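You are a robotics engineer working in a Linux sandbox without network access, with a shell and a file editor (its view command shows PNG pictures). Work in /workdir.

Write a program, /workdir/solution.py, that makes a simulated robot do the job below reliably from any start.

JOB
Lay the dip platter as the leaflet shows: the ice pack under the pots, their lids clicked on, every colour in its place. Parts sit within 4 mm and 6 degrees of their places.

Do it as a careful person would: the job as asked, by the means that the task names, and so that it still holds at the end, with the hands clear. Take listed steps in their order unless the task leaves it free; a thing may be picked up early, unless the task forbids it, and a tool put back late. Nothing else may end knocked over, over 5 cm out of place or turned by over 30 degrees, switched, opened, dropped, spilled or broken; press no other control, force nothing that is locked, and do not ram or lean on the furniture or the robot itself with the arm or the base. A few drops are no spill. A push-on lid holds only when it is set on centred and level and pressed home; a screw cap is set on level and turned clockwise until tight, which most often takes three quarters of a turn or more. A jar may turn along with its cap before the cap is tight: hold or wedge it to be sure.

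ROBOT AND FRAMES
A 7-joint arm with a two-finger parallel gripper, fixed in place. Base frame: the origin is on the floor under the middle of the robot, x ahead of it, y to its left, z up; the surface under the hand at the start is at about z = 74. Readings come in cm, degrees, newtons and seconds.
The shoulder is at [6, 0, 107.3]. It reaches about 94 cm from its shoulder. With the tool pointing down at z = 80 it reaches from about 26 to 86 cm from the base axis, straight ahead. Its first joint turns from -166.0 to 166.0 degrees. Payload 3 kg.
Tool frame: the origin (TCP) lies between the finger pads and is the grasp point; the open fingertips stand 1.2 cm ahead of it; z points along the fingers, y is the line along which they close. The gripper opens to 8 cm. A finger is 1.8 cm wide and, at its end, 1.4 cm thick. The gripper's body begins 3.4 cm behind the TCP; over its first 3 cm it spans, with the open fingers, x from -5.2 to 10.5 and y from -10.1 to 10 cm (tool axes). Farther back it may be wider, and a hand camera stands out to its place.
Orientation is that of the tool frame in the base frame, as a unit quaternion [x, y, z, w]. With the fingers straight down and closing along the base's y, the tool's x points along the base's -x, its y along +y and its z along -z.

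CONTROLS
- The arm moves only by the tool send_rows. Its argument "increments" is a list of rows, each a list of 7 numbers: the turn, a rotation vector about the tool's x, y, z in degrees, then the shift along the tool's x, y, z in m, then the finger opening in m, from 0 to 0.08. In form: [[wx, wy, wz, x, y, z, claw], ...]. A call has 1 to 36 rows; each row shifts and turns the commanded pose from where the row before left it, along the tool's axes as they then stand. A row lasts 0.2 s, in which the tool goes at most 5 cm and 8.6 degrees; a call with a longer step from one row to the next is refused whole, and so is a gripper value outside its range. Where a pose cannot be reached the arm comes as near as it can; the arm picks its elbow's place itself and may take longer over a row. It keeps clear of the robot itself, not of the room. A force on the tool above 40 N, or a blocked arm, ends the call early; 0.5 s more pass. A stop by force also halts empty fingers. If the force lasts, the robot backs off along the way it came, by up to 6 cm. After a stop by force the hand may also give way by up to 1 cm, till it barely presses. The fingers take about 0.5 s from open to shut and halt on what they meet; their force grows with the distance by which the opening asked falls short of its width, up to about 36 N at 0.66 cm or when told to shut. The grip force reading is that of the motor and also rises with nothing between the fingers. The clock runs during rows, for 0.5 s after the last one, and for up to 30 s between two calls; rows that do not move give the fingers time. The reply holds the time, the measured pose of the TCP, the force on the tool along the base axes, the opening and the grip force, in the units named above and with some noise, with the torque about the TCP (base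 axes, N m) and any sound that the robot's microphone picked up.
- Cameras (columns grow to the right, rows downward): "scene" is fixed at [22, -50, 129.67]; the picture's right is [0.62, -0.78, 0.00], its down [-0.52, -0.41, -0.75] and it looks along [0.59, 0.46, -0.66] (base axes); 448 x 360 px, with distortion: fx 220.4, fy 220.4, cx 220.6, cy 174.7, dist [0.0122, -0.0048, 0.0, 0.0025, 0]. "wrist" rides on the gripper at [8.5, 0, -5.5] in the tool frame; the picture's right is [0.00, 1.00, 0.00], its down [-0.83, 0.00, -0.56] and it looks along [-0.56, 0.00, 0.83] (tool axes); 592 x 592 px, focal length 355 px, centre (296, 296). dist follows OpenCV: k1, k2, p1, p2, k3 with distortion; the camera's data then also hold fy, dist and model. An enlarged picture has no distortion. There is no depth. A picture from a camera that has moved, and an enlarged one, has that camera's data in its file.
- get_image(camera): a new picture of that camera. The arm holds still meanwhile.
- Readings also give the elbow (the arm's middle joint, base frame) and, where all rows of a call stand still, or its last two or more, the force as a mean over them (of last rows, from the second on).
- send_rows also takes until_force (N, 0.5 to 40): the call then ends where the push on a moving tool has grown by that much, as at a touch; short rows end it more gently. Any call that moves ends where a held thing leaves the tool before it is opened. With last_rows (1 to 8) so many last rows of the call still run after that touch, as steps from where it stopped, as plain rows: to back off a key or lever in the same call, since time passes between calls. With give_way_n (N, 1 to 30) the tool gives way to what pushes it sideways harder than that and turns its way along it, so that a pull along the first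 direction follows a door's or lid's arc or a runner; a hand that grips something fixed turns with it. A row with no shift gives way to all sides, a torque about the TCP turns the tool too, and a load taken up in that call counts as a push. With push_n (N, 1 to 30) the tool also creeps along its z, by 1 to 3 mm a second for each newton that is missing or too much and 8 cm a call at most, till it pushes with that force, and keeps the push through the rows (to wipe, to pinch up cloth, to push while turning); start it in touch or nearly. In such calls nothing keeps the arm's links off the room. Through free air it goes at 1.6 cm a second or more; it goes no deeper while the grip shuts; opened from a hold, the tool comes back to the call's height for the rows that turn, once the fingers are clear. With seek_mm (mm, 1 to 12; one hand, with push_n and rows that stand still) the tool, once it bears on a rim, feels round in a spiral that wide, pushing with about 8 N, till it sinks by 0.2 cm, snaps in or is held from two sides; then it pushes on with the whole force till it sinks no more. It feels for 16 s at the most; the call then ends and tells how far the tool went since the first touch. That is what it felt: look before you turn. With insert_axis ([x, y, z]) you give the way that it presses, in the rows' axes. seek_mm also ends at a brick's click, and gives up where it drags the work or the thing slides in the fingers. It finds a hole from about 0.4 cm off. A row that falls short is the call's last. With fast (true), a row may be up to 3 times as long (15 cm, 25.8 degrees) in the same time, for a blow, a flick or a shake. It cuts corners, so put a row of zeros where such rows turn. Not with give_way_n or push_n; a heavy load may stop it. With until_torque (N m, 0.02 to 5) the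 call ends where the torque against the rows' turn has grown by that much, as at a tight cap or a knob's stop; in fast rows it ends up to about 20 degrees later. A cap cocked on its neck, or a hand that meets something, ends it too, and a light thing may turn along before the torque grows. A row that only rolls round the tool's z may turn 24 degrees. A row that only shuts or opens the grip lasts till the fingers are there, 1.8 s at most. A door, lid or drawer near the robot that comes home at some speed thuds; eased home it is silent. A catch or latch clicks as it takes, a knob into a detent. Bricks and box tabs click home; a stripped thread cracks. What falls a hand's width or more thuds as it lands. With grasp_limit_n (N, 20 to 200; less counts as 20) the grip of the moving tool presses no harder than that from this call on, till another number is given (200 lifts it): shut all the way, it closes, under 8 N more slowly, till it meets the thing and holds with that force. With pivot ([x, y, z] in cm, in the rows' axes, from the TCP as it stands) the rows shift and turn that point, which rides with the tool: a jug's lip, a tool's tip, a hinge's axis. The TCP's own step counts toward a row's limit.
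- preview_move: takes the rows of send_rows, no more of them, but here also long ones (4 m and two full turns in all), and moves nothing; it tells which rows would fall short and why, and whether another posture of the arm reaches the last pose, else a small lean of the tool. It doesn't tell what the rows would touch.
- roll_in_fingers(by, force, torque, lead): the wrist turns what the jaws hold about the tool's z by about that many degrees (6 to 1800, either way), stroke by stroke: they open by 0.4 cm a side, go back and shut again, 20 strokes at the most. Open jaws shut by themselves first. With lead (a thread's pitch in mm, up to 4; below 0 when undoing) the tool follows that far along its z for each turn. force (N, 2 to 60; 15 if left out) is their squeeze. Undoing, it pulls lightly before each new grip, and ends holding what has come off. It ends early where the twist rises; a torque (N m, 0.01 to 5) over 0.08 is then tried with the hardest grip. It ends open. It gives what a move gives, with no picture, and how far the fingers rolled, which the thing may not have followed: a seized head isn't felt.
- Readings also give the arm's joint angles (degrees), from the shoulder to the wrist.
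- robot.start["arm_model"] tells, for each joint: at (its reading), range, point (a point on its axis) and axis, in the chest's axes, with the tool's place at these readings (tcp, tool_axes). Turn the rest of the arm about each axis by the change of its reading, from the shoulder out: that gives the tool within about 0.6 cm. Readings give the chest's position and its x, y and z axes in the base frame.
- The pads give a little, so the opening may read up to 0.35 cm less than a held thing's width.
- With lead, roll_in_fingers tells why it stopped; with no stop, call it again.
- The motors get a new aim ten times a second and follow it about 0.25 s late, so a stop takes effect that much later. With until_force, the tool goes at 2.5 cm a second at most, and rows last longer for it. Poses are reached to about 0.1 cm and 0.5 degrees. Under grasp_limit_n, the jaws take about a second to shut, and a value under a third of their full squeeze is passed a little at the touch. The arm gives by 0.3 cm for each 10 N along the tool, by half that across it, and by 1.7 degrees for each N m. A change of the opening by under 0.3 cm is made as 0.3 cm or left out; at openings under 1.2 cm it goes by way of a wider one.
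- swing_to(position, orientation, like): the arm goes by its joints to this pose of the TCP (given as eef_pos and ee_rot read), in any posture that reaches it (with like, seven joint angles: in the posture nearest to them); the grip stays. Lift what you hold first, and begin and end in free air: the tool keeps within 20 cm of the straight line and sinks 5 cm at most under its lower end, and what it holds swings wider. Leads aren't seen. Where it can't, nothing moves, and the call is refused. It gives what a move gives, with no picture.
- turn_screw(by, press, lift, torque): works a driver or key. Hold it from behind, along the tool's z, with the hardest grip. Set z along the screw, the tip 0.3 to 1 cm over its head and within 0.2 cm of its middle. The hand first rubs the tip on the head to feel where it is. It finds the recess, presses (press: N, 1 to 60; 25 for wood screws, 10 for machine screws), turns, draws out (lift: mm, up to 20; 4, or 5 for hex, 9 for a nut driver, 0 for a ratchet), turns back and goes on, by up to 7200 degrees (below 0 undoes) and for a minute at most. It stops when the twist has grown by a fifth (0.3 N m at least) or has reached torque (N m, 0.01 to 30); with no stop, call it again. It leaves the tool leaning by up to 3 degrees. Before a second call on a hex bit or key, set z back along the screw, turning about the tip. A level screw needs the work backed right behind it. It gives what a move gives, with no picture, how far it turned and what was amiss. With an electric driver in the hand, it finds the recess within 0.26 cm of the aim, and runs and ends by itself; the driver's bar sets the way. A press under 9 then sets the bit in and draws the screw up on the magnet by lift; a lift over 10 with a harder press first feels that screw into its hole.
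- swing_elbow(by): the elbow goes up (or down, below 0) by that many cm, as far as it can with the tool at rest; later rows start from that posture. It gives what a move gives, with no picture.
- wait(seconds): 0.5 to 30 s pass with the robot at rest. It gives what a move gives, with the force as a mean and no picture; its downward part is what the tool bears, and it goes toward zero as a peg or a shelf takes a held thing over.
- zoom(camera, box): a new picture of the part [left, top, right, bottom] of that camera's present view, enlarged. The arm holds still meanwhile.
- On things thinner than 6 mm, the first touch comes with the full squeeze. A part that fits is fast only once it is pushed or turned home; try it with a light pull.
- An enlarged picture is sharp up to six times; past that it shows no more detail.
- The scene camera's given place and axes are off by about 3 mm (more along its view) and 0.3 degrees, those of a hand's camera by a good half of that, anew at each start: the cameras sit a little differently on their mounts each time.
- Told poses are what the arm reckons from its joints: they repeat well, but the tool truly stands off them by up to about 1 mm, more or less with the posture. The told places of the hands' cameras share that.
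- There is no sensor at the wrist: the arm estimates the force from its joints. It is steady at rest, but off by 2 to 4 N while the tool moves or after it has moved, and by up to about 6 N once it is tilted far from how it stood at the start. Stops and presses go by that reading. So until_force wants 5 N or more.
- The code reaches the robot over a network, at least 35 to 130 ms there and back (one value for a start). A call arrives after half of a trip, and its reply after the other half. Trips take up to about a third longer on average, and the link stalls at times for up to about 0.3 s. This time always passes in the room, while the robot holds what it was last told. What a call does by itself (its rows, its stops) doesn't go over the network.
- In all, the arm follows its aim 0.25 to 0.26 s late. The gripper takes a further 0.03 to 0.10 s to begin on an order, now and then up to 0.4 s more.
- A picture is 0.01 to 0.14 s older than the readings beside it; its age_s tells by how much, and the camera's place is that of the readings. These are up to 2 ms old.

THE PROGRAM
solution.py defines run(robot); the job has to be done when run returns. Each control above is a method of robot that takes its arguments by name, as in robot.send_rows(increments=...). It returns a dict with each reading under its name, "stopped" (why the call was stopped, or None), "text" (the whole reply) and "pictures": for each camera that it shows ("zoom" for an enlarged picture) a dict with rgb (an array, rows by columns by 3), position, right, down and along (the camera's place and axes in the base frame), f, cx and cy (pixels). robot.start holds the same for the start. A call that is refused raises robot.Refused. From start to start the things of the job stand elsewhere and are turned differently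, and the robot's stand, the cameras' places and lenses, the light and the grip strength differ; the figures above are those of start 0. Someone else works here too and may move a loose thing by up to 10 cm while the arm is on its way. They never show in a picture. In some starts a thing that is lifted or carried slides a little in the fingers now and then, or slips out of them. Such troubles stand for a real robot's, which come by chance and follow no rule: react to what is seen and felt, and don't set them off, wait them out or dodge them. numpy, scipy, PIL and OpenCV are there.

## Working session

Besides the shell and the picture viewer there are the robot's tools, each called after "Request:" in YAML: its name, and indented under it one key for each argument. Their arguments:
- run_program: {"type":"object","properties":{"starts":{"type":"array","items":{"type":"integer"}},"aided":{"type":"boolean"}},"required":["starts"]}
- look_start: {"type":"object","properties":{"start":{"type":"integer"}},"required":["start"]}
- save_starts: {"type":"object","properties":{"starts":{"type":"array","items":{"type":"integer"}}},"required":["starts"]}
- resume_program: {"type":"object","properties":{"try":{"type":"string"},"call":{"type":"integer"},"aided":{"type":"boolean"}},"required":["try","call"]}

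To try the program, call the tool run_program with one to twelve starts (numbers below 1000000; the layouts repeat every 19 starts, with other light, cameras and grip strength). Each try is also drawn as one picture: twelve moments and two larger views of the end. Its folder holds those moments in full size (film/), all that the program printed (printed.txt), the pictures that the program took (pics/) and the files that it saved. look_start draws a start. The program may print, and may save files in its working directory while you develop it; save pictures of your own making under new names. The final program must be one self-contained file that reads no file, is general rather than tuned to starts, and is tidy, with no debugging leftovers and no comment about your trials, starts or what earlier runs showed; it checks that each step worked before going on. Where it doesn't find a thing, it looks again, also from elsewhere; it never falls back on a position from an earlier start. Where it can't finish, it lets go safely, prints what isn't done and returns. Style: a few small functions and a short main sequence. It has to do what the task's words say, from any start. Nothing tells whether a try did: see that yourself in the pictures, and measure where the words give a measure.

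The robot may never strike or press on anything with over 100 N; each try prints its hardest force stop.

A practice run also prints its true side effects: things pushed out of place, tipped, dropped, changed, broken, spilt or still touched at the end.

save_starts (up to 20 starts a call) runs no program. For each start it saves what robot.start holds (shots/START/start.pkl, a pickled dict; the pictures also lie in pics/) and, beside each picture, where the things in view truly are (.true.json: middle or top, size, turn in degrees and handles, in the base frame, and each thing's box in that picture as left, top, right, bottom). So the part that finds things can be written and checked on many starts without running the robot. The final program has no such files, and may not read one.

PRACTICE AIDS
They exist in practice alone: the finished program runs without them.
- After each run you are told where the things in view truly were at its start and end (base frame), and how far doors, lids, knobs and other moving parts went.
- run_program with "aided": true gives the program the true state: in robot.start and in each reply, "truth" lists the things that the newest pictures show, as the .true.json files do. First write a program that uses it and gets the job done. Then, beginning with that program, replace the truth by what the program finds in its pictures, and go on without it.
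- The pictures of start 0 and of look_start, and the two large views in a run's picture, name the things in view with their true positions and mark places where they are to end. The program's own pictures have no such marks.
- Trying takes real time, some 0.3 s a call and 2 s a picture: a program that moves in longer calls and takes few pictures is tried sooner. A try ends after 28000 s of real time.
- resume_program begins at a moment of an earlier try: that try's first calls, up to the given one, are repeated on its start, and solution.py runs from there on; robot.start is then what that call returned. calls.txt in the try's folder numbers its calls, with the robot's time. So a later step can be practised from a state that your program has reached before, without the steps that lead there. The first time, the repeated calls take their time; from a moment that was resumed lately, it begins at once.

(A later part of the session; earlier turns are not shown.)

```bash
cd /workdir && cat src/00_head.py src/10_geometry.py src/20_models.py src/25_things.py
```

```text
"""Lays the dip platter in the order and the colours that its leaflet shows."""
from contextlib import suppress
from copy import copy
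from dataclasses import dataclass, field
from functools import cached_property, lru_cache
from itertools import permutations, product

import cv2
import numpy as np
from numpy.linalg import inv, norm
from scipy.spatial.transform import Rotation


# ---------------------------------------------------------------- poses (4 x 4, cm, degrees)

EX, EY, EZ = np.eye(3)
DOWN = np.diag([-1.0, 1.0, -1.0])


def pose(place=(0, 0, 0), axes=np.eye(3)):
    return np.block([[axes, np.reshape(place, (3, 1))], [np.zeros(3), 1.0]])


def turn(vector):
    return Rotation.from_rotvec(np.radians(vector)).as_matrix()


def flat(x=0.0, y=0.0, z=0.0, yaw=0.0):
    return pose((x, y, z), turn(yaw * EZ))


def carry(m, points):
    return np.asarray(points, float) @ m[:3, :3].T + m[:3, 3]


def shifted(m, by):
    return pose(m[:3, 3] + by, m[:3, :3])


def nudged(m, step):
    """The pose shifted by step[:3] and turned about its origin by the rotation vector step[3:]."""
    return pose(m[:3, 3] + step[:3], turn(step[3:]) @ m[:3, :3])


def between(a, b):
    """The step that nudges pose a to pose b."""
    return np.append(b[:3, 3] - a[:3, 3], np.degrees(Rotation.from_matrix(b[:3, :3] @ a[:3, :3].T).as_rotvec()))


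def gap(a, b):
    """How far two poses are apart, in cm and in degrees."""
    return norm(between(a, b).reshape(2, 3), axis=1)


def yaw_of(m):
    return np.degrees(np.arctan2(m[1, 0] - m[0, 1], m[0, 0] + m[1, 1]))


def unit(v):
    return v / np.maximum(norm(v, axis=-1, keepdims=True), 1e-9)


def dot(a, b):
    return np.einsum("...i,...i", a, b)


def circle(count, start=0.0):
    angles = np.radians(start + np.arange(count) * 360 / count)
    return np.column_stack([np.cos(angles), np.sin(angles), 0 * angles])


def grid(a, b, counts):
    return np.stack(np.meshgrid(*map(np.linspace, a, b, counts)), -1).reshape(-1, 3)


def shell(a, b, spacing):
    """Points all over the faces of a block."""
    counts = (np.abs(np.subtract(b, a)) / spacing + 2).astype(int)
    return np.vstack([grid(a, b, np.where(axis, 2, counts)) for axis in np.eye(3)])


# ---------------------------------------------------------------- wire models

class Shape:
    """A thing's edges and colours as they show in a picture, and the solids that it fills."""

    def __init__(self, grain=0.2, plain=False):
        self.grain, self.plain = grain, plain      # plain: of one colour right up to its outline
        self.edges = np.zeros((0, 14))        # point, way, two face normals, rounding, shows as a crease
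        self.skin = np.zeros((0, 7))          # point, normal, colour
        self.surface = np.zeros((0, 3))
        self.boxes, self.drums = [], []

    def add_edges(self, points, ways, face_a, face_b, rounding=0.0, crease=True):
        columns = np.broadcast_arrays(points, ways, face_a, face_b)
        self.edges = np.vstack([self.edges, np.hstack([*columns, np.tile([rounding, crease], (len(points), 1))])])
        return self

    def line(self, a, b, face_a=EZ, face_b=EZ, rounding=0.0, spacing=0.5, crease=True):
        way = np.subtract(b, a)
        count = max(2, int(norm(way) / spacing + 0.4))
        points = a + np.outer((np.arange(count) + 1) / (count + 1), way)
        return self.add_edges(points - rounding * (face_a + face_b), unit(way), face_a, face_b, rounding, crease)

    def ring(self, centre, radius, up=1, out=1):
        radial = circle(max(16, int(14 * radius)))
        return self.add_edges(centre + radius * radial, np.cross(EZ, radial), up * EZ, out * radial)

    def box(self, a, b, edges="", rounding=0.0, spacing=0.5):
        """A block between two corners; edges names those that show: t(op), u(pright), b(ottom)."""
        low, high = np.minimum(a, b), np.maximum(a, b)
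        self.boxes.append((low + 0.3 * rounding, high - 0.3 * rounding))
        self.surface = np.vstack([self.surface, shell(low, high, self.grain)])
        for (way, u, v), s, t in product([(EX, EY, EZ), (EY, EX, EZ), (EZ, EX, EY)], (-1, 1), (-1, 1)):
            if ("u" if way[2] else "t" if t > 0 else "b") in edges:
                start = np.where(s * u + t * v > 0, high, low)
                self.line(start, start + way * (high - low), s * u, t * v, rounding, spacing)
        return self

    def drum(self, x, y, low, high, radius, shows=True):
        self.drums.append((x, y, low, high, radius))
        out, arc, z = shell((0, 0, low), (radius, 2 * np.pi * radius, high), self.grain).T
        self.surface = np.vstack([self.surface, np.c_[x + out * np.cos(arc / radius), y + out * np.sin(arc / radius), z]])
        for u, v in product((-EX, EX), (-EY, EY)) if shows else ():
            corner = (x, y, 0) + radius * (u + v)
            self.line(corner + low * EZ, corner + high * EZ, u, v, radius, 0.35, crease=False)
        return self

    def paint(self, colour, points, normals=(0, 0, 0)):
        columns = np.broadcast_arrays(points, normals)
        self.skin = np.vstack([self.skin, np.hstack([*columns, np.full((len(points), 1), list(COLOURS).index(colour))])])
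        return self

    @cached_property
    def halo(self):
        """Points around the shape, painted like it."""
        corners = grid(self.surface.min(0) - 1.2, self.surface.max(0) + 1.2, (2, 2, 2))
        return np.column_stack([corners, 0 * corners, np.full(8, self.skin[0, 6])])

    def outline(self, eye, chosen=slice(None)):
        """Points on the edges as seen from eye (or from many), the edges' ways, which of them show,
        and for those that bound the thing, the way out of it."""
        points, ways, face_a, face_b, rounding, crease = np.hsplit(self.edges[chosen], [3, 6, 9, 12, 13])
        sight = eye[..., None, :] - points
        see_a, see_b = dot(sight, face_a) > 0, dot(sight, face_b) > 0
        across = np.cross(ways, sight)
        near = np.minimum(rounding / norm(across, axis=-1, keepdims=True), 1)
        across = unit(across)
        tangent = across * np.sign(dot(across, face_a + face_b))[..., None] * np.sqrt(1 - near ** 2)
        bulge = np.where((see_a & see_b)[..., None], unit(face_a + face_b), tangent + near * np.cross(across, ways))
        rim = see_a ^ see_b
        return points + rounding * bulge, ways, rim | (see_a & (crease[:, 0] > 0)), tangent * rim[..., None]

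    def hides(self, eye, points, margin):
        """Which points lie behind the solids, grown by margin."""
        sight = eye - points + 1e-9
        hidden = np.zeros(len(points), bool)
        for low, high in self.boxes:
            a, b = (low - margin - points) / sight, (high + margin - points) / sight
            hidden |= np.maximum(np.minimum(a, b).max(1), 0) < np.minimum(np.maximum(a, b).min(1), 1)
        for x, y, low, high, radius in self.drums:
            a, b = (low - margin - points[:, 2]) / sight[:, 2], (high + margin - points[:, 2]) / sight[:, 2]
            first, last = np.maximum(np.minimum(a, b), 0), np.minimum(np.maximum(a, b), 1)
            off, way = points[:, :2] - (x, y), sight[:, :2]
            nearest = np.clip(-dot(off, way) / dot(way, way), first, last)
            hidden |= (first < last) & (norm(off + nearest[:, None] * way, axis=1) < radius + margin)
        return hidden


# ---------------------------------------------------------------- what the things look like

COLOURS = {  # hue, how far off it may be, least and most saturation, least brightness
    "slate": (205, 180, 0.0, 0.22, 60), "wood": (34, 9, 0.28, 0.8, 50), "white": (0, 180, 0.0, 0.16, 165),
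    "clear": (0, 180, 0.0, 0.25, 165), "sky": (202, 12, 0.33, 1.0, 150), "blue": (226, 17, 0.22, 1.0, 30),
    "green": (138, 22, 0.22, 1.0, 30), "red": (1, 11, 0.4, 1.0, 50), "cream": (48, 22, 0.07, 0.32, 170),
    "herb": (73, 14, 0.17, 0.45, 120), "salmon": (22, 8, 0.38, 0.68, 150), "orange": (20, 6, 0.5, 1.0, 65),
    "lime": (98, 32, 0.22, 0.8, 40), "ivory": (42, 38, 0.03, 0.27, 95), "yellow": (52, 10, 0.38, 1.0, 130),
}
BOARD_GREY = np.array([136, 141, 145])
SLOTS = 5.28 * (np.arange(4) - 1.5)
SOCKETS, RACKS, RAILS = [(0.5, -42), (8, -42)], list(product((-11.6, -7.6), (24, 37))), (18.5, 42.4)    # stands on the boards
DRAWING, DRAWING_SCALE = np.array([4.7, -10.15, 0]), 0.35       # the view from above on the leaflet


@lru_cache(None)
def fingers_shape(opening):
    """The fingers, in the tool's frame."""
    shape = Shape(0.3)
    steps = [(0, 1.47, 1.2, 0.1), (0, 1.62, 0.1, -0.5), (0.7, 2.05, -0.5, -1.3), (0.9, 2.4, -1.3, -1.9), (0.9, 2.75, -1.9, -3.4)]
    for side, (inner, outer, a, b) in product((-1, 1), steps):
        shape.box((-0.92, side * (opening / 2 + inner), a), (0.92, side * (opening / 2 + outer), b))
    return shape


@lru_cache(None)
def palm_shape():
    """The gripper's body, the camera and the wrist, in the tool's frame."""
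    shape = Shape(0.8).box((-2.3, -10.1, -3.4), (2.3, 10.1, -10)).drum(0, 0, -22, -9, 5.5, False)
    return shape.box((0, -2, -4.7), (10.9, 2, -9)).box((-5.2, -3.2, -5), (0, 3.2, -9))


def finger_edges(opening):
    shape = Shape()
    pad_top, pad_far, pad_inner, pad_tip = (0.88, 0.92, -0.53), (-0.9, 0.82, -0.515), (-0.96, 0.02, -0.45), (0.75, 0.97, 1.09)
    tip, heel, bend = (0.755, 1.447, 1.07), (0.70, 1.635, -0.435), (0.95, 2.54, -2.17)
    lines = [(pad_top, pad_far), (pad_far, pad_inner), (pad_top, pad_tip), (tip, heel), (heel, bend),
             (pad_far, (-0.85, 1.53, -1.9)), (tip, (0.75, 0.2, 1.09))]
    for side, ends in product((-1, 1), lines):
        a, b = (np.add(ends, (0, opening / 2, 0)) * (1, side, 1))
        shape.line(a, b, EX, EX, spacing=0.15)
    return shape


def boards_shape():
    shape = Shape()
    for side in (-1, 1):
        a, b = np.array([(-13.9, 16.63 * side, 0), (11.8, 44.33 * side, 0.8)])
        shape.box(a, b).box(a, b - 0.08 * EZ, "t", spacing=1.2).paint("slate", grid(a + (1, side, 0.8), b - (1, side, 0), (4, 3, 1)))
    for x, y in SOCKETS:
        shape.drum(x, y, 0.8, 3.0, 1.1, False)
    for y in RAILS:
        shape.box((4.1, y - 0.5, 0.8), (10.8, y + 0.5, 1.8))
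    for (x, y), side, end in product(RACKS, (-1, 1), (-1, 1)):
        shape.box((x + 0.3 * side, y + 3.0 * end, 0.8), (x + 0.6 * side, y + 3.8 * end, 1.5))
    return shape.paint("wood", grid((-16.5, -42, 0), (-16.5, 42, 0), (1, 10, 1))).paint("wood", grid((-8, -12, 0), (8, 12, 0), (3, 2, 1)))


def leaflet_shape():
    """The sheet: x runs up it, z stands out of it."""
    shape = Shape().box((0, -21.3, -0.2), (30.1, 21.3, 0), "t", spacing=1.2)
    corners = DRAWING + DRAWING_SCALE * np.array([(-10, -14, 0), (-10, 14, 0), (10, 14, 0), (10, -14, 0)])
    for a, b in zip(corners, np.roll(corners, 1, 0)):
        shape.line(a, b)
    return shape.paint("white", grid((0.5, -20, 0), (29, 20, 0), (2, 8, 1))).paint("white", grid((3, -2, 0), (7, 2, 0), (2, 2, 1)))


def platter_shape():
    shape = Shape().box((-10, -14, 0), (10, 14, 0.75)).paint("wood", grid((-9.6, -13.6, 2), (9.6, 13.6, 2), (2, 6, 1)))
    for x, high in (-10, 2.4), (0, 4.8), (9.2, 4.8):
        shape.box((x, -14, 0), (x + 0.8, 14, high), "t", 0.1)
    for side in (-1, 1):
        shape.box((-9.2, 13.2 * side, 0), (0, 14 * side, 2.4), "t", 0.1).box((0.8, 13.2 * side, 0), (9.2, 14 * side, 4.8), "t", 0.1)
        shape.box((0.8, 11.3 * side, 0), (9.2, 13.2 * side, 3.95)).line((0.8, 11.3 * side, 4), (9.2, 11.3 * side, 4), EZ, -side * EY, 0.1)
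        for x in 0.8, 8.1:
            shape.box((x, 7 * side, 0), (x + 1.1, 11.3 * side, 1.6), "t", 0.05)
        for x, y in product((-9.2, -0.6), SLOTS):
            shape.box((x, y + 0.38 * side, 0.8), (x + 0.6, y + 0.62 * side, 2.4), "t", spacing=0.25)
    return shape


def ice_shape():
    return Shape(plain=True).box((-2.77, -10.97, 0), (2.77, 10.97, 1.77), "tub", 0.3).paint("sky", grid((-2, -10, 0.9), (2, 10, 0.9), (2, 8, 1)))


def holder_shape():
    shape = Shape().box((-4.05, -13.05, 0), (4.05, 13.05, 0.45), "t").paint("white", grid((-3.3, -12, 0.4), (3.3, 12, 0.4), (2, 8, 1)))
    for y in -8.8, 0, 8.8:
        shape.ring((0, y, 0.45), 2.53, out=-1)
    for y in -4.4, 4.4:
        shape.drum(0, y, 0.45, 2.8, 0.9).ring((0, y, 2.8), 0.9)
    return shape


def pot_shape(colour, dip):
    shape = Shape().drum(0, 0, 0, 5.15, 2.38).ring(5.12 * EZ, 2.38).ring(5.12 * EZ, 2.13, out=-1).ring(0.08 * EZ, 2.36, up=-1)
    return shape.paint(colour, 2.3 * circle(12) + 3.8 * EZ, circle(12)).paint(dip, 0.9 * circle(5) + 4.6 * EZ, EZ)


def lid_shape():
    shape = Shape().drum(0, 0, 0, 1.35, 2.74).ring(1.3 * EZ, 2.74).ring(0.93 * EZ, 2.74).ring(0.1 * EZ, 2.73, up=-1)
    return shape.paint("clear", 2 * circle(10) + EZ)


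def spoon_shape():
    shape = Shape().drum(0, 0, 0, 7.6, 0.44).paint("wood", grid((0, 0, 3), (0, 0, 10.5), (1, 1, 10)))
    rim = circle(20)[:, [2, 0, 1]] * (1, 1.2, 1.8) + (-0.3, 0, 9.4)
    for a, b in zip(rim, np.roll(rim, 1, 0)):
        shape.line(a, b, -EX, unit(np.cross(b - a, -EX)))
    return shape.box((-0.2, -0.8, 8.1), (0.35, 0.8, 10.7))


def divider_shape():
    shape = Shape().box((-0.2, -4.45, 0), (0.2, 4.45, 2.8), "tub", 0.04)
    for end, (z, face) in product((-EY, EY), [(0, -EZ), (2.8, EZ)]):
        shape.line(4.45 * end + (-0.12, 0, z), 4.45 * end + (0.12, 0, z), end, face, 0.04, 0.04)
    return shape.paint("white", grid((0, -4.1, 0.1), (0, 4.1, 2.7), (1, 6, 3)))


def bundle_shape(colour):
    shape = Shape(plain=True).box((-3.5, -1.7, 1.25), (3.5, 1.7, 2.2), rounding=0.2).box((-3.5, -1.15, 0.3), (3.5, 1.15, 3.15))
    middle, radial = 1.72 * EZ, circle(20)[:, [2, 0, 1]]
    for u, v in product((-EY, EY), (-EZ, EZ)):
        corner = middle + 1.72 * (u + v)
        shape.line(corner - 3.5 * EX, corner + 3.5 * EX, u, v, 1.72, 0.35, crease=False)
    for x, face in (-3.5, -EX), (3.5, EX), (-0.06, radial), (0, radial), (0.06, radial):       # the ends and the band
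        shape.add_edges(middle + 1.72 * radial + x * EX, np.cross(EX, radial), radial, face)
    return shape.paint(colour, grid((-2.9, -0.9, 1.72), (2.9, 0.9, 1.72), (6, 2, 1)))


# ---------------------------------------------------------------- how the things lie and are held

HALF_TURNS, ALL_TURNS = [flat(), flat(yaw=180)], [flat(yaw=yaw) for yaw in range(0, 360, 15)]


@dataclass(eq=False)
class Kind:
    grips: tuple = ()           # a point between the pads, the line they close along, its width, its drawback
    twins: tuple = (flat(),)    # the turns that leave it as it was
    rests: tuple = (flat(),)    # how it can lie on level ground
    stands: tuple = (flat(),)   # how it may be put down there
    seats: tuple = ()           # where the boards have a stand for it
    wobble: float = 8.0         # how far it may lean where it is found, in degrees
    short: float = 0.45         # how far short of its place it may be let go
    room: float = None          # how far off its place it may lie, if that place does not hold it
    drop: float = 0.0           # how far it has to slide in by itself, where the fingers can't follow
    squeeze: float = 32.0       # how hard it is gripped, in newtons
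    rolls: bool = False         # about its x
    clicks: bool = False
    from_front: bool = False    # whether it is carried low along the platter's front, not over the pots
    feels: bool = False         # whether it can feel its way in, like a round peg


@dataclass(eq=False)
class Thing:
    name: str
    shape: Shape
    pose: np.ndarray = None
    kind: Kind = Kind(wobble=0)
    base: object = None       # what it belongs in or on,
    place: np.ndarray = None  # and where
    laid: bool = False        # whether it is home there
    pressed: bool = False     # whether it was pressed since it was last put down
    fitting: list = field(default_factory=list)     # the parts that belong in or on it
    detours: int = 0          # how often it was put down elsewhere
    nudges: int = 0           # how often it was drawn towards its place
    misses: list = field(default_factory=list)      # the grasps that failed
    doubts: list = field(default_factory=list)      # where it was thought to be when something went wrong

    @property
    def goal(self):
        return self.base.pose @ self.place

    @property
    def riders(self):
        return [part for part in self.fitting if part.laid]

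    def move_to(self, at):
        for rider in self.riders:
            rider.move_to(at @ inv(self.pose) @ rider.pose)
        self.pose = at


def make_parts():
    """The parts by their sort; their places are given by the leaflet."""
    ice = Kind([((0, 0, z), EX, 5.55, z) for z in (0.8, 1.0)], HALF_TURNS, room=0.29, drop=4.0)
    holder = Kind([((0, 4.4, z), way, 1.8, z) for z in (1.4, 1.9) for way in circle(12)[:6]], HALF_TURNS)
    pot = Kind([((0, 0, z), EX, 4.8, z) for z in (3.8, 4.4)], ALL_TURNS, [flat(), pose(2.4 * EZ, turn(90 * EY))],
               [flat(), *(pose(0.62 * EZ, turn(lean * EX)) for lean in (-15, 15))], short=1.0, feels=True)
    lid = Kind([((0, 0, z), EX, 5.5, 4 * z) for z in (0.75, 1.0, 1.25)], ALL_TURNS, short=0.6, clicks=True)
    lying = [pose((-np.sign(lean) * 5.6, 0, 0.45), turn(lean * EY)) for lean in (90, -90, 76, -76)]
    handle = [((0, 0, z), way, 0.88, 7 + abs(z - 5) / 2) for z in (1.0, 3.0, 5.0, 6.5) for way in circle(16)[:8]]
    turning = [((0, 0, z), turn(skew * EX) @ EY, abs(skew) / 15, 60) for z, skew in product((1.8, 5.8), (-55, -30, 30, 55))]
    spoon = Kind([((0, 0, 7.7), EX, 0.88, 0), ((0, 0, 8.9), EX, 0.7, 4), ((0, 0, 9.4), EY, 2.4, 6), *handle, *turning],
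                 rests=[flat(), *lying[:2]], stands=lying, seats=[flat(x, y, 0.8) for x, y in SOCKETS], short=2.0, feels=True, from_front=True)
    flips = HALF_TURNS + [pose(2.8 * EZ, turn(180 * axis)) for axis in (EX, EY)]
    ways_up = [flat(), pose(4.45 * EZ, turn(-90 * EX) @ turn(180 * EZ)), pose((-1.4, 0, 0.2), turn(90 * EY))]
    faces = [((0, y, z), EX, 0.4, 2 * (y + z)) for y, z in [(0, 1.4), (0, 2.2), (1.5, 1.9), (3.3, 1.9)]]
    sides = [((0, y, 1.4), turn(skew * EY) @ EZ, 2.8, 8 + abs(skew) / 4) for y, skew in [(0, 0), (0, 20), (2.5, 0), (2.5, 20), (2.5, -20)]]
    divider = Kind(faces + sides, flips, ways_up, ways_up[:2], [flat(x, y, 0.8) for x, y in RACKS], short=0.9, room=0.36)
    flanks = [((x, 0, z), turn(skew * EX) @ EY, 3.35, 5 * z + 3 * x + abs(skew) / 2) for x, z, skew in product((0, 2.2), (1.4, 2.0), (0, -20, 20))]
    bundle = Kind([*flanks, ((0, 0, 1.8), EX, 7.0, 32), ((0, 0, 3.5), EY, 2.3, 36)],
                  HALF_TURNS, wobble=4, room=0.29, drop=2.7, squeeze=20, rolls=True)
    vegetables = {"carrot": "orange", "cucumber": "lime", "pepper": "red", "radish": "ivory", "corn": "yellow"}
    dips = {"green": "herb", "blue": "cream", "red": "salmon"}
    return {
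        "ice": [Thing("ice pack", ice_shape(), kind=ice)],
        "holder": [Thing("pot holder", holder_shape(), kind=holder)],
        "pots": [Thing(f"{colour} pot", pot_shape(colour, dip), kind=pot) for colour, dip in dips.items()],
        "lids": [Thing("lid", lid_shape(), kind=lid) for _ in range(3)],
        "spoons": [Thing("spoon", spoon_shape(), kind=spoon) for _ in range(2)],
        "dividers": [Thing("divider", divider_shape(), kind=divider) for _ in range(4)],
        "bundles": [Thing(f"{name} bundle", bundle_shape(colour), kind=bundle) for name, colour in vegetables.items()],
    }
```

```bash
cd /workdir && cat src/70_plan.py
```

```text
# ---------------------------------------------------------------- choosing a grasp

PLAYS = {2: -1, 1: 0, 0.5: 3, 0.25: 12}              # how much wider than the part the fingers open, and its drawback
TIGHTNESS = np.array([np.inf, 12, 6, 2.5, 0.8, 0])   # the drawback of clearing none, one or more of the margins
TIPS = flat(z=-1.2)                                  # the tool as seen from the fingertips
DETOUR = 14                                          # that of putting a part down for a new grasp


@dataclass
class Load:
    """A part and how it is held, or is to be held."""
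    part: Thing
    pose: np.ndarray          # in the tool's frame
    width: float
    opening: float
    twin: np.ndarray          # how it is turned at its goal
    spot: np.ndarray = None   # where it is put down, if not in its place
    aside: bool = False       # whether it is only moved out of the way
    cost: float = 0.0
    view: View = None         # how it looked in the fingers at that pose

    @property
    def grasp(self):
        return self.part.pose @ inv(self.pose)

    @property
    def target(self):
        return (self.part.goal if self.spot is None else self.spot) @ self.twin @ inv(self.pose)

    def lowest(self, relief):
        """The target, raised as far as the fingers need to open there."""
        return shifted(self.target, max(0, relief.rise(self.target[None], hand_points(self.width + 0.6))[0, 1] + 0.05) * EZ)


@lru_cache(None)
def grasps_of(part):
    """The tool's poses, in the part's frame, that hold it without hitting it; their widths and drawbacks."""
    found = []
    for (core, line, width, drawback), angle, side in product(part.kind.grips, np.arange(0, 360, 7.5), (-1, 1)):
        fingers = turn(angle * line) @ unit(np.cross(line, EX if abs(line[0]) < 0.5 else EY))
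        grasp = pose(core - 0.6 * fingers, np.column_stack([np.cross(side * line, fingers), side * line, fingers]))
        points = carry(grasp, hand_points(width + 0.6)[::2])
        if not part.shape.hides(points, points, 0.12).any():
            found.append((grasp, width, drawback - part.kind.grips[0][3]))
    return [np.array(column) for column in zip(*found)]


def costs_at(tools, relief, openings, slack=0.0):
    """For each pose of the tool, how awkward and how tight it is there; it may stay higher by slack."""
    poses, (openings, slack) = tools.reshape(-1, 4, 4), (np.broadcast_to(each, tools.shape[:-2]).ravel() for each in (openings, slack))
    costs = np.where(openings <= 8, strain(poses), np.inf)
    for opening in np.unique(openings):
        chosen = np.flatnonzero(np.isfinite(costs) & (openings == opening))
        for some in np.array_split(chosen, len(chosen) // 200 + 1):
            excess = relief.rise(poses[some], hand_points(opening)) + 0.08 - slack[some, None]
            costs[some] += TIGHTNESS[(excess < 0).sum(1)] + 8 * np.clip(excess[:, 1] + 1, 0, slack[some])
    return costs.reshape(tools.shape[:-2])


def spots_for(table, part):
    """Where the part may be put down for a while: the spot, its turns there, how far it may drop, the drawback."""
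    station, others, detour = table.boards.pose, table.others(part), DETOUR * (1 + 2 * part.detours)
    seats = [station @ seat for seat in part.kind.seats]
    spots = [(seat, np.array(part.kind.twins), 0, detour) for seat in seats if all(gap(seat, other.pose)[0] > 2 for other in table.others())]
    bare = np.array([station @ pose(place) for place in grid((-31, -36, 0), (-20, 36, 0), (5, 25, 1))])
    room = np.vstack([radius * circle(24) for radius in np.linspace(0, 5 + np.ptp(part.shape.surface, axis=0).max() / 2, 7)])
    crowded, distance = Relief(station, others).rise(bare, room)[:, -1], norm(bare[:, :2, 3], axis=1)
    spot = bare[np.argmin(norm(bare[:, :2, 3] - part.pose[:2, 3], axis=1) + 100 * crowded + 10 * np.maximum(50 - distance, 0))]
    as_it_is = shifted(part.pose, -top_of(part, part.pose) * (1, 1, 0) - carry(part.pose, part.shape.surface)[:, 2].min() * EZ)
    for stand, cost in [*zip(part.kind.stands, (0, 4, 16, 16)), (as_it_is, 32)]:
        spots.append((spot, np.array(ALL_TURNS) @ stand, is_thin(part, stand), detour + 25 * bool(seats) + cost))
    return spots


def top_of(part, at):
    """The point on top of the part's middle, if it lay at this pose."""
    points = carry(at, part.shape.surface)
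    middle = points.mean(0)[:2]
    return np.append(middle, points[norm(points[:, :2] - middle, axis=1) < 1.5, 2].max())


def is_thin(part, at):
    """Whether it lies so flat that the fingertips meet the ground before they are well round it."""
    return np.ptp(carry(at, part.shape.surface)[:, 2]) < 1.2


def plan_for(table, part, tool, aside=False, ignore=None, inertia=0.3):
    """The best grasp that takes the part to its place, or to a free spot if that is much easier; or None.
    inertia is the drawback of turning the tool."""
    grasps, widths, drawbacks = grasps_of(part)
    twins, relief = np.array(part.kind.twins), table.relief(part, ignore)
    tools = part.pose @ twins[:, None] @ grasps
    plays, spare = list(PLAYS)[not part.misses:], abs(tools[..., 2, :3]) @ (0.9, 0, 0.6) + 0.05      # how much higher the pads still catch it
    for slack in is_thin(part, part.pose) * spare, spare:
        picks = np.array([costs_at(tools, relief, widths + play, slack) + PLAYS[play] for play in plays])
        if np.isfinite(picks).any():
            break
    picks += sum(8 * np.exp(-norm(tools - miss, axis=(2, 3)) ** 2) for miss in part.misses)
    picks = (picks + inertia * norm(tools[..., :3, :3] - tool[:3, :3], axis=(2, 3)) + drawbacks).reshape(-1, len(grasps))
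    usable = np.flatnonzero(np.isfinite(picks.min(0)))
    best, lowest = None, np.inf
    for spot, turns, drop, cost in [(None, twins, part.kind.drop, 0)] * (not aside) + spots_for(table, part):
        if picks.min() + cost < lowest:
            puts = costs_at((part.goal if spot is None else spot) @ turns[:, None] @ grasps[usable], relief, widths[usable] + 0.6, drop)
            totals = picks.min(0)[usable] + puts.min(0) + cost
            k, grasp = totals.argmin(), usable[totals.argmin()]
            play, twin = divmod(picks[:, grasp].argmin(), len(twins))
            if totals[k] < lowest:
                lowest, opening = totals[k], widths[grasp] + plays[play]
                at = shifted(tools[twin, grasp], np.clip(relief.rise(tools[twin, [grasp]], hand_points(opening))[0, 0], 0, slack[twin, grasp]) * EZ)
                best = Load(part, inv(at) @ part.pose, widths[grasp], opening, turns[puts[:, k].argmin()] @ inv(twins[twin]), spot, aside, lowest)
    return best


def next_load(table, waiting, tool):
    """The plan for an easy one of these parts; if none can be grasped, for a loose one that is in the way; or None."""
    loads = []
    for load in filter(None, (plan_for(table, part, tool) for part in waiting)):
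        loads.append(load)
        if load.cost < 10:
            break
    if loads:
        return min(loads, key=lambda load: load.cost)
    for part, other in product(waiting, table.loose):
        if other is not part and not other.laid and gap(part.pose, other.pose)[0] < 16 and plan_for(table, part, tool, ignore=other):
            if load := plan_for(table, other, tool, aside=True):
                return load
    return None


def tips_on(part, relief, tool, stroke):
    """The best pose for the nearly shut fingertips on top of the part and all along the stroke, and its drawback."""
    tip, turns = top_of(part, part.pose), np.array(list(product(range(0, 360, 15), (0, -15, 15))))
    tools = np.array([[flat(*at, yaw_of(part.pose) + yaw) @ tool_at(0, 0, 0, 0, 0, lean) @ TIPS for yaw, lean in turns] for at in (tip, tip + stroke)])
    costs = costs_at(tools, relief, 1.0).mean(0) + 0.3 * norm(tools[0] - tool, axis=(1, 2)) + abs(turns[:, 1])
    return tools[0, costs.argmin()], costs.min()


def freeing_stroke(table, part, tool):
    """The way to slide a part to where it can be grasped, or else nearest to its place."""
    start, relief, options = part.pose, table.relief(part), []
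    for stroke in np.vstack([far * circle(8, yaw_of(table.platter.pose)) for far in (0.7, 1.8, 3.5)]):
        path = np.array([shifted(start, share * stroke) for share in np.linspace(0, 1, 8)])
        rises = relief.rise(path, part.shape.surface[::3])[:, 0]
        if rises.max() < max(rises[0], 0) + 0.3 and np.isfinite(tips_on(part, relief, tool, stroke)[1]):
            part.pose = path[-1]
            load = plan_for(table, part, tool)
            options.append((load.cost + norm(stroke) if load else 1000 + gap(part.pose, part.goal)[0], stroke))
            part.pose = start
    if not options:
        raise Setback("the fingers cannot get at it")
    return min(options, key=lambda option: option[0])[1]
```

```bash
cd /workdir && cat src/80_job.py
```

```text
# ---------------------------------------------------------------- taking a part

HOVER = 7.0                                       # how far over its work the hand stops to look
SEATING = np.array([0.1, 0.04, 0.1, 1, 1, 1])     # how far off the plan a part may sit in the fingers


def hover_over(arm, table, load):
    """Goes over the part until it shows where it is expected; gives the plan for it as it lies."""
    for inertia in 1, 4, 16, 64:
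        over = shifted(load.grasp, HOVER * EZ)
        arm.opening = max(load.opening, 4.0)
        both_ends = [look_at(arm, table, load.part, 26, 0)] if load.part in table.parts["ice"] else []
        arm.travel(within_reach(over), table.relief())
        if not table.confirm(load.part, [*both_ends, arm.look()], 0.5):
            raise Setback("it is not where it was")
        if not (load := plan_for(table, load.part, arm.pose, load.aside, inertia=inertia)):
            raise Setback("no grasp is free")
        if (gap(over, shifted(load.grasp, HOVER * EZ)) < (2.0, 20)).all():
            return load
    raise Setback("it does not keep still")


def pick_up(arm, table, load):
    part, arm.opening = load.part, load.opening
    part.misses.append(load.grasp)
    arm.move_exactly(shifted(load.grasp, 3.0 * EZ))
    if arm.lower(3.0, 0.4) > 0.4:
        raise Setback("the fingers met something")
    arm.grip(0.0, grasp_limit_n=part.kind.squeeze)
    if not 0.75 * load.width - 0.1 < arm.width < load.width + 0.35:
        arm.grip(load.opening)
        part.doubts.append(part.pose)
        raise Setback("the fingers did not close on it")
    load.pose = shifted(load.pose, (inv(arm.pose) @ load.grasp)[:3, 3] * (1, 0, 1))
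    load.view = arm.look()
    arm.load, arm.heard, part.laid, part.pressed = load, "", False, False
    arm.lift(2.5)


def in_hand(load, view, near, spread):
    """The held part's pose in the tool's frame as the view shows it, and how surely."""
    tool = view.hand.pose
    at, share = fit(Thing(load.part.name, load.part.shape, tool @ near), [view], [], spread, tool)
    return inv(tool) @ at, share


def follow_slide(load, view):
    """Notes it if the part has slid down in the fingers: each of the two pictures has to speak for its own pose."""
    def share(view, at):
        return in_hand(load, view, at, SEATING / 10)[1]

    old, down = in_hand(load, load.view, load.pose, SEATING)[0], unit(-view.hand.pose[2, :3] * (1, 0, 1))
    ways = [down] if down[2] > 0.97 else [down, EZ]
    new = max((shifted(old, far * way) for way in ways for far in np.arange(0.15, 1.5, 0.05)), key=lambda at: share(view, at))
    if min(share(load.view, old) - share(load.view, new), share(view, new) - share(view, old)) > 0.08:
        load.pose, load.view = new @ inv(old) @ load.pose, view
    seen, sure = in_hand(load, view, load.pose, SEATING)
    if sure > 0.78 and not load.part.kind.drop:
        load.pose = seen
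    load.part.pose = view.hand.pose @ load.pose


# ---------------------------------------------------------------- putting it down

def find_base(table, part, view):
    """Sees where exactly the thing is that the part belongs in or on; False if it should show and does not."""
    base, others = part.base, table.others(part.base)
    if edges_in_view(view, base, [view.hand, *others])[-1] < 0.15:
        return True
    spread = (0.2, 0.2, 0.01, 0.01, 0.01, 0.5) if part.kind.clicks else (0.45, 0.45, 0.08, 0.01, 0.01, 1.2)
    at, share = fit(base, [view], others, spread)
    if share > table.SURE:
        base.move_to(at)
    return share > table.SURE


def hook_on(arm, lid, tool):
    """Brings a lid down tilted, draws its low side against the pot and levels it, so that it cannot catch on the rim."""
    way = unit(np.cross(EZ, tool[:3, 1]))
    low = pose(lid.goal[:3, 3] + 2.4 * way)

    def tilted(angle, by=0):
        return shifted(nudged(low, np.r_[0, 0, 0, angle * np.cross(EZ, way)]) @ inv(low) @ tool, by)

    arm.move_exactly(tilted(10, 0.3 * way + 1.3 * EZ))
    arm.lower(1.1, 0.2)
    arm.follow([shifted(arm.aim, -slide * way) for slide in (0.2, 0.4, 0.55)], until_force=6)
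    arm.follow([tilted(angle, (arm.aim - tilted(10))[:3, 3]) for angle in (8, 6, 4, 2, 0)], until_force=6)
    arm.follow([shifted(tool, (arm.aim - tool)[2, 3] * EZ)], until_force=6)


def go_in(arm, load, relief, aside):
    """Lowers the held part, gently from where it comes near anything; tells how far short it stopped."""
    part, tool = load.part, load.lowest(relief)
    if part.kind.clicks and load.spot is None:
        hook_on(arm, part, shifted(tool, aside))
        return arm.lower(max(arm.pose[2, 3] - tool[2, 3], 0) + 0.1, 0.2)
    early = max(relief.rise((tool @ load.pose)[None], part.shape.surface[::3])[0, 3], 0.8) + 0.7
    arm.move_exactly(shifted(tool, aside + early * EZ))
    left = arm.lower(early + 0.1 * np.allclose(tool, load.target))
    if left > part.kind.short and part.kind.feels and load.spot is None:
        left -= arm.feel_in()
    return left


def likely_miss(load, relief, left):
    """A guess at the way in which the held part is off, from how far short it was stopped."""
    at = load.lowest(relief) @ load.pose
    ways = circle(8, yaw_of(at))
    rises = relief.rise(np.array([shifted(at, 0.4 * way) for way in ways]), load.part.shape.surface)[:, 0]
    return ways[np.argmin(abs(rises - left) + RANDOM.uniform(0, 0.4, len(ways)))]


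def put_down(arm, table, load):
    """Brings the part into its place or onto its spot, and lets go once it is in."""
    relief, aside = table.relief(load.part), np.zeros(3)
    if load.part.kind.from_front and load.spot is None:
        arm.travel(shifted(load.target, table.platter.pose[:3, :3] @ (-13, 0, 2.5)), relief, floor=4.8)
    for _ in range(4):
        tool = load.lowest(relief)
        height = max(relief.rise((tool @ load.pose)[None], load.part.shape.surface[::3])[0, 2], 1) + 4.5
        arm.travel(within_reach(shifted(tool, height * EZ)), relief)
        view = arm.look()
        follow_slide(load, view)
        if load.spot is None and not find_base(table, load.part, view):
            raise Setback("its place has moved")
        relief = table.relief(load.part)
        if (left := go_in(arm, load, relief, aside)) < load.part.kind.short:
            return let_go(arm, table, load)
        aside = -0.2 * likely_miss(load, relief, left)
        arm.lift(3)
    raise Setback("it does not go in")


def let_go(arm, table, load):
    arm.load, part = None, load.part
    arm.grip(min(load.width + 0.6, 8.0))
    if load.spot is None:
        part.move_to(part.goal)
    else:
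        part.move_to(table.at_rest(part, load.target @ load.pose)[0])
        part.detours += 1
    arm.lift(HOVER)


def misplacement(part):
    """How far the part is from its place, in cm and in degrees."""
    middle = pose(part.shape.surface.mean(0))
    far, angle = gap(part.pose @ middle, part.goal @ middle)
    return far, np.degrees(norm(part.pose[:3, 2] - part.goal[:3, 2])) if len(part.kind.twins) in (1, len(ALL_TURNS)) else angle


def in_place(part):
    """A loose part has to lie close to its place; the others are held there once they are in."""
    far, angle = misplacement(part)
    if part.kind.room:
        return far < part.kind.room + 0.025 * part.nudges and angle < 5
    return far < 0.48 * (1 + part.laid) and angle < 5 * (1 + part.laid)


def look_at(arm, table, part, distance, heading):
    return look_from(arm, table, carry(inv(table.boards.pose), top_of(part, part.pose)) * (1, 1, 0) + 2 * EZ, distance, -10, heading)


def check(arm, table, part):
    """Sees how the part lies that is under the hand; a divider shows only its edge from there."""
    views = [arm.look()]
    if part in table.parts["dividers"]:
        views.append(look_at(arm, table, part, 21, 50))
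    if not (table.confirm(part, views, 0.25) or table.confirm(part, views, 0.6)):
        raise Setback("it is not where it was put")
    if misplacement(part)[0] < 3:
        find_base(table, part, views[0])


# ---------------------------------------------------------------- pressing it home

def hover_tips(arm, table, part, stroke=0):
    """Brings the nearly shut fingertips over the part; gives the tool's axes."""
    tool, _ = tips_on(part, table.relief(part), arm.pose, stroke)
    arm.opening = 1.0
    arm.travel(shifted(tool, HOVER * EZ), table.relief())
    return tool[:3, :3]


def touch(arm, point, axes, early=0.8):
    """Sets the fingertips on the point, going gently from so far over it; tells how far over it they touch."""
    arm.move_exactly(pose(point + (0.1 + early) * EZ, axes) @ TIPS)
    return arm.lower(early + 0.8, 0.2) - 0.8


def rub(arm, stops):
    """Draws the fingertips through these offsets while they press down lightly, as far as that goes easily."""
    pressing = shifted(arm.aim, -0.13 * EZ)
    arm.follow([pressing] * 2)
    for stop in stops:
        arm.follow([shifted(pressing, shift) for shift in np.linspace((arm.aim - pressing)[:3, 3], stop, 5)[1:]], until_force=8)


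def press_on(arm, table, lid):
    """Presses the lid with the fingertips until it clicks."""
    axes, idle, lid.pressed = hover_tips(arm, table, lid), arm.force[2], True
    touch(arm, top_of(lid, lid.pose), axes)
    for _ in range(10):
        if "snap" in arm.heard or arm.force[2] - idle > 29:
            break
        arm.follow([shifted(arm.aim, -0.25 * EZ)])
    arm.lift(HOVER)
    if "snap" not in arm.heard:
        raise Setback("it did not click on")


def lies_flat(arm, table, pack):
    """Feels whether the ice pack lies on the floor of its bed; if not, rubs it to and fro so that it falls off its ledge."""
    flat_down = touch(arm, top_of(pack, pack.goal), hover_tips(arm, table, pack), 2.5) < 0.33
    if not flat_down:
        rub(arm, (pack.goal - pack.pose)[:3, 3] * (0.7, 0.7, 0) + 0.6 * np.array([EX, -EX, EY, -EY]) @ pack.goal[:3, :3].T)
        pack.pose = pack.goal
    arm.lift(HOVER)
    return flat_down


def inspect(arm, table, part):
    """Takes a close look at a part that is about in its place; tells whether it is."""
    hover_tips(arm, table, part)
    check(arm, table, part)
    return in_place(part)


def draw_home(arm, table, part):
    """Draws a part that lies loose in its compartment to the middle, with the fingertips on top of it."""
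    if not inspect(arm, table, part):
        part.nudges += 1
        length = np.ptp(part.shape.surface, axis=0)
        arms = np.outer((0, -0.35, 0.35), length * (length == length.max()))
        strokes = (carry(part.goal, arms + part.shape.surface.mean(0)) - carry(part.pose, arms + part.shape.surface.mean(0))) * (1, 1, 0)
        k = np.argmax(norm(strokes, axis=1) - (0, 0.12, 0.12))
        stroke = strokes[k] + part.kind.rolls * part.pose[:3, 1] * (strokes[k] @ part.pose[:3, 1])
        touch(arm, top_of(part, part.pose) + part.pose[:3, :3] @ arms[k] - stroke / 4, arm.aim[:3, :3])
        rub(arm, [stroke + 0.06 * unit(stroke)])
        arm.lift(HOVER)
        part.pose = nudged(part.pose, between(part.pose, part.goal) / 2)
        check(arm, table, part)


def dislodge(arm, table, part):
    """Draws a part that cannot be grasped where it lies some way along, with the fingertips on top of it."""
    stroke = freeing_stroke(table, part, arm.pose)
    touch(arm, top_of(part, part.pose), hover_tips(arm, table, part, stroke), 1.5)
    arm.follow([shifted(arm.aim, share * stroke) for share in np.linspace(0, 1, 20)], push_n=8)
    arm.lift(HOVER)
    part.pose = shifted(part.pose, stroke)
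    raise Setback("no grasp was free, so it was drawn aside")


# ---------------------------------------------------------------- the job

def put_aside(arm, table, load):
    """Puts what the hand holds on the handiest free spot."""
    options, relief = [], table.relief(load.part)
    for spot, turns, slack, cost in spots_for(table, load.part):
        costs = cost + costs_at(spot @ turns @ inv(load.pose), relief, load.width + 0.6, slack)
        options.append((costs.min(), spot, turns[costs.argmin()]))
    _, load.spot, load.twin = min(options, key=lambda option: option[0])
    put_down(arm, table, load)


def find_again(arm, table, part):
    """Looks for the part all over the table, and then from near, from two sides; gives the views."""
    near = []
    for _ in range(3):
        views = survey(arm, table, [part], near)
        near = [look_at(arm, table, part, 22, heading) for heading in (-30, 40)]
        if table.confirm(part, near, 0.5):
            return views
        part.doubts.append(part.pose)
    raise Setback("it is lost")


def find_gone(arm, table, things):
    if things:
        with suppress(Setback):
            survey(arm, table, things)


def recover(arm, table, part):
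    """Frees the hand and sees where the part, its place and their neighbours are now."""
    for _ in range(3):
        with suppress(Setback):
            if arm.load:
                put_aside(arm, table, arm.load)
            arm.grip(min(arm.width + 0.4, 8.0))
            if arm.pose[2, 3] < table.boards.pose[2, 3] + 20:
                arm.lift(HOVER)
            return find_gone(arm, table, table.refresh(find_again(arm, table, part), part))
    raise Setback(f"the {part.name} {'could not be put down' if arm.load else 'is lost'}")


def carry_over(arm, table, load):
    load = hover_over(arm, table, load)
    pick_up(arm, table, load)
    put_down(arm, table, load)
    check(arm, table, load.part)


def bring_home(arm, table, part):
    """Does what is left to do for a part that lies in its place, or nearly."""
    if part.kind.clicks:
        press_on(arm, table, part)
    elif part in table.parts["ice"] and not lies_flat(arm, table, part):
        return check(arm, table, part)
    elif not in_place(part):
        draw_home(arm, table, part)
    part.laid = in_place(part)


def is_done(table, part):
    """The ice pack is out of sight and out of reach once the holder is on."""
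    return part.laid and (in_place(part) or part in table.parts["ice"] and table.parts["holder"][0].laid)


def is_nearly_home(part):
    return misplacement(part)[0] < 0.6 * part.kind.drop or in_place(part) and not part.pressed


def is_astray(table, part):
    """Whether it lies on the platter where it does not belong, in the way of the others."""
    return (abs(carry(inv(table.platter.pose), top_of(part, part.pose))[:2]) < (10, 14)).all() and not is_nearly_home(part)


def lay_all(arm, table, parts):
    """Lays the parts of one step, and sets right what goes wrong on the way."""
    for _ in range(4 * len(parts) + 12):
        if not (waiting := [part for part in parts if not is_done(table, part)]):
            return
        waiting = [part for part in waiting if is_astray(table, part)] or waiting
        part = min(waiting, key=lambda part: misplacement(part)[0])
        try:
            if is_nearly_home(part):
                bring_home(arm, table, part)
            elif load := next_load(table, waiting, arm.pose):
                part = load.part
                carry_over(arm, table, load)
            else:
                dislodge(arm, table, part)
        except Setback as setback:
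            print(f"{part.name}: {setback}")
            recover(arm, table, part)
    raise Setback(f"the {part.name} could not be laid")


def look_over(arm, table):
    """Looks at the platter from two sides, and closely at what seems out of place; tells whether all is in place."""
    arm.grip(8.0)
    middle = carry(inv(table.boards.pose), table.platter.pose[:3, 3] + 3 * EZ)
    find_gone(arm, table, table.refresh([look_from(arm, table, middle + (0, y, 0), 24, -20) for y in (6, -6)]))
    with suppress(Setback):
        return all(is_done(table, part) or misplacement(part)[0] < 2 and inspect(arm, table, part) for part in table.loose)
    return False


def give_up(arm, table, reason):
    """Sets down what the hand holds, takes the hand clear and tells what is left to do."""
    with suppress(Setback, arm.robot.Refused):
        if arm.load:
            put_aside(arm, table, arm.load)
    with suppress(Setback, arm.robot.Refused):
        if arm.load:
            arm.lower(arm.pose[2, 3] - table.boards.pose[2, 3])
        arm.load = None
        arm.grip(min(arm.width + 1, 8.0))
        arm.lift(HOVER)
    left = [part.name for part in table.loose if not is_done(table, part)]
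    print(f"Not finished: {reason}. Not laid: {', '.join(left)}.")


def run(robot):
    arm, table = Arm(robot), Table()
    try:
        views = find_boards(arm, table)
        table.first_views = survey(arm, table, table.things[1:], views[1:2])
        table.first_finds = [copy(part) for part in table.loose]
        read_leaflet(arm, table)
        for _ in range(3):
            for parts in table.parts.values():
                lay_all(arm, table, parts)
            if look_over(arm, table):
                return print("The platter is laid.")
        raise Setback("parts keep leaving their places")
    except (Setback, robot.Refused) as reason:
        give_up(arm, table, reason)
```

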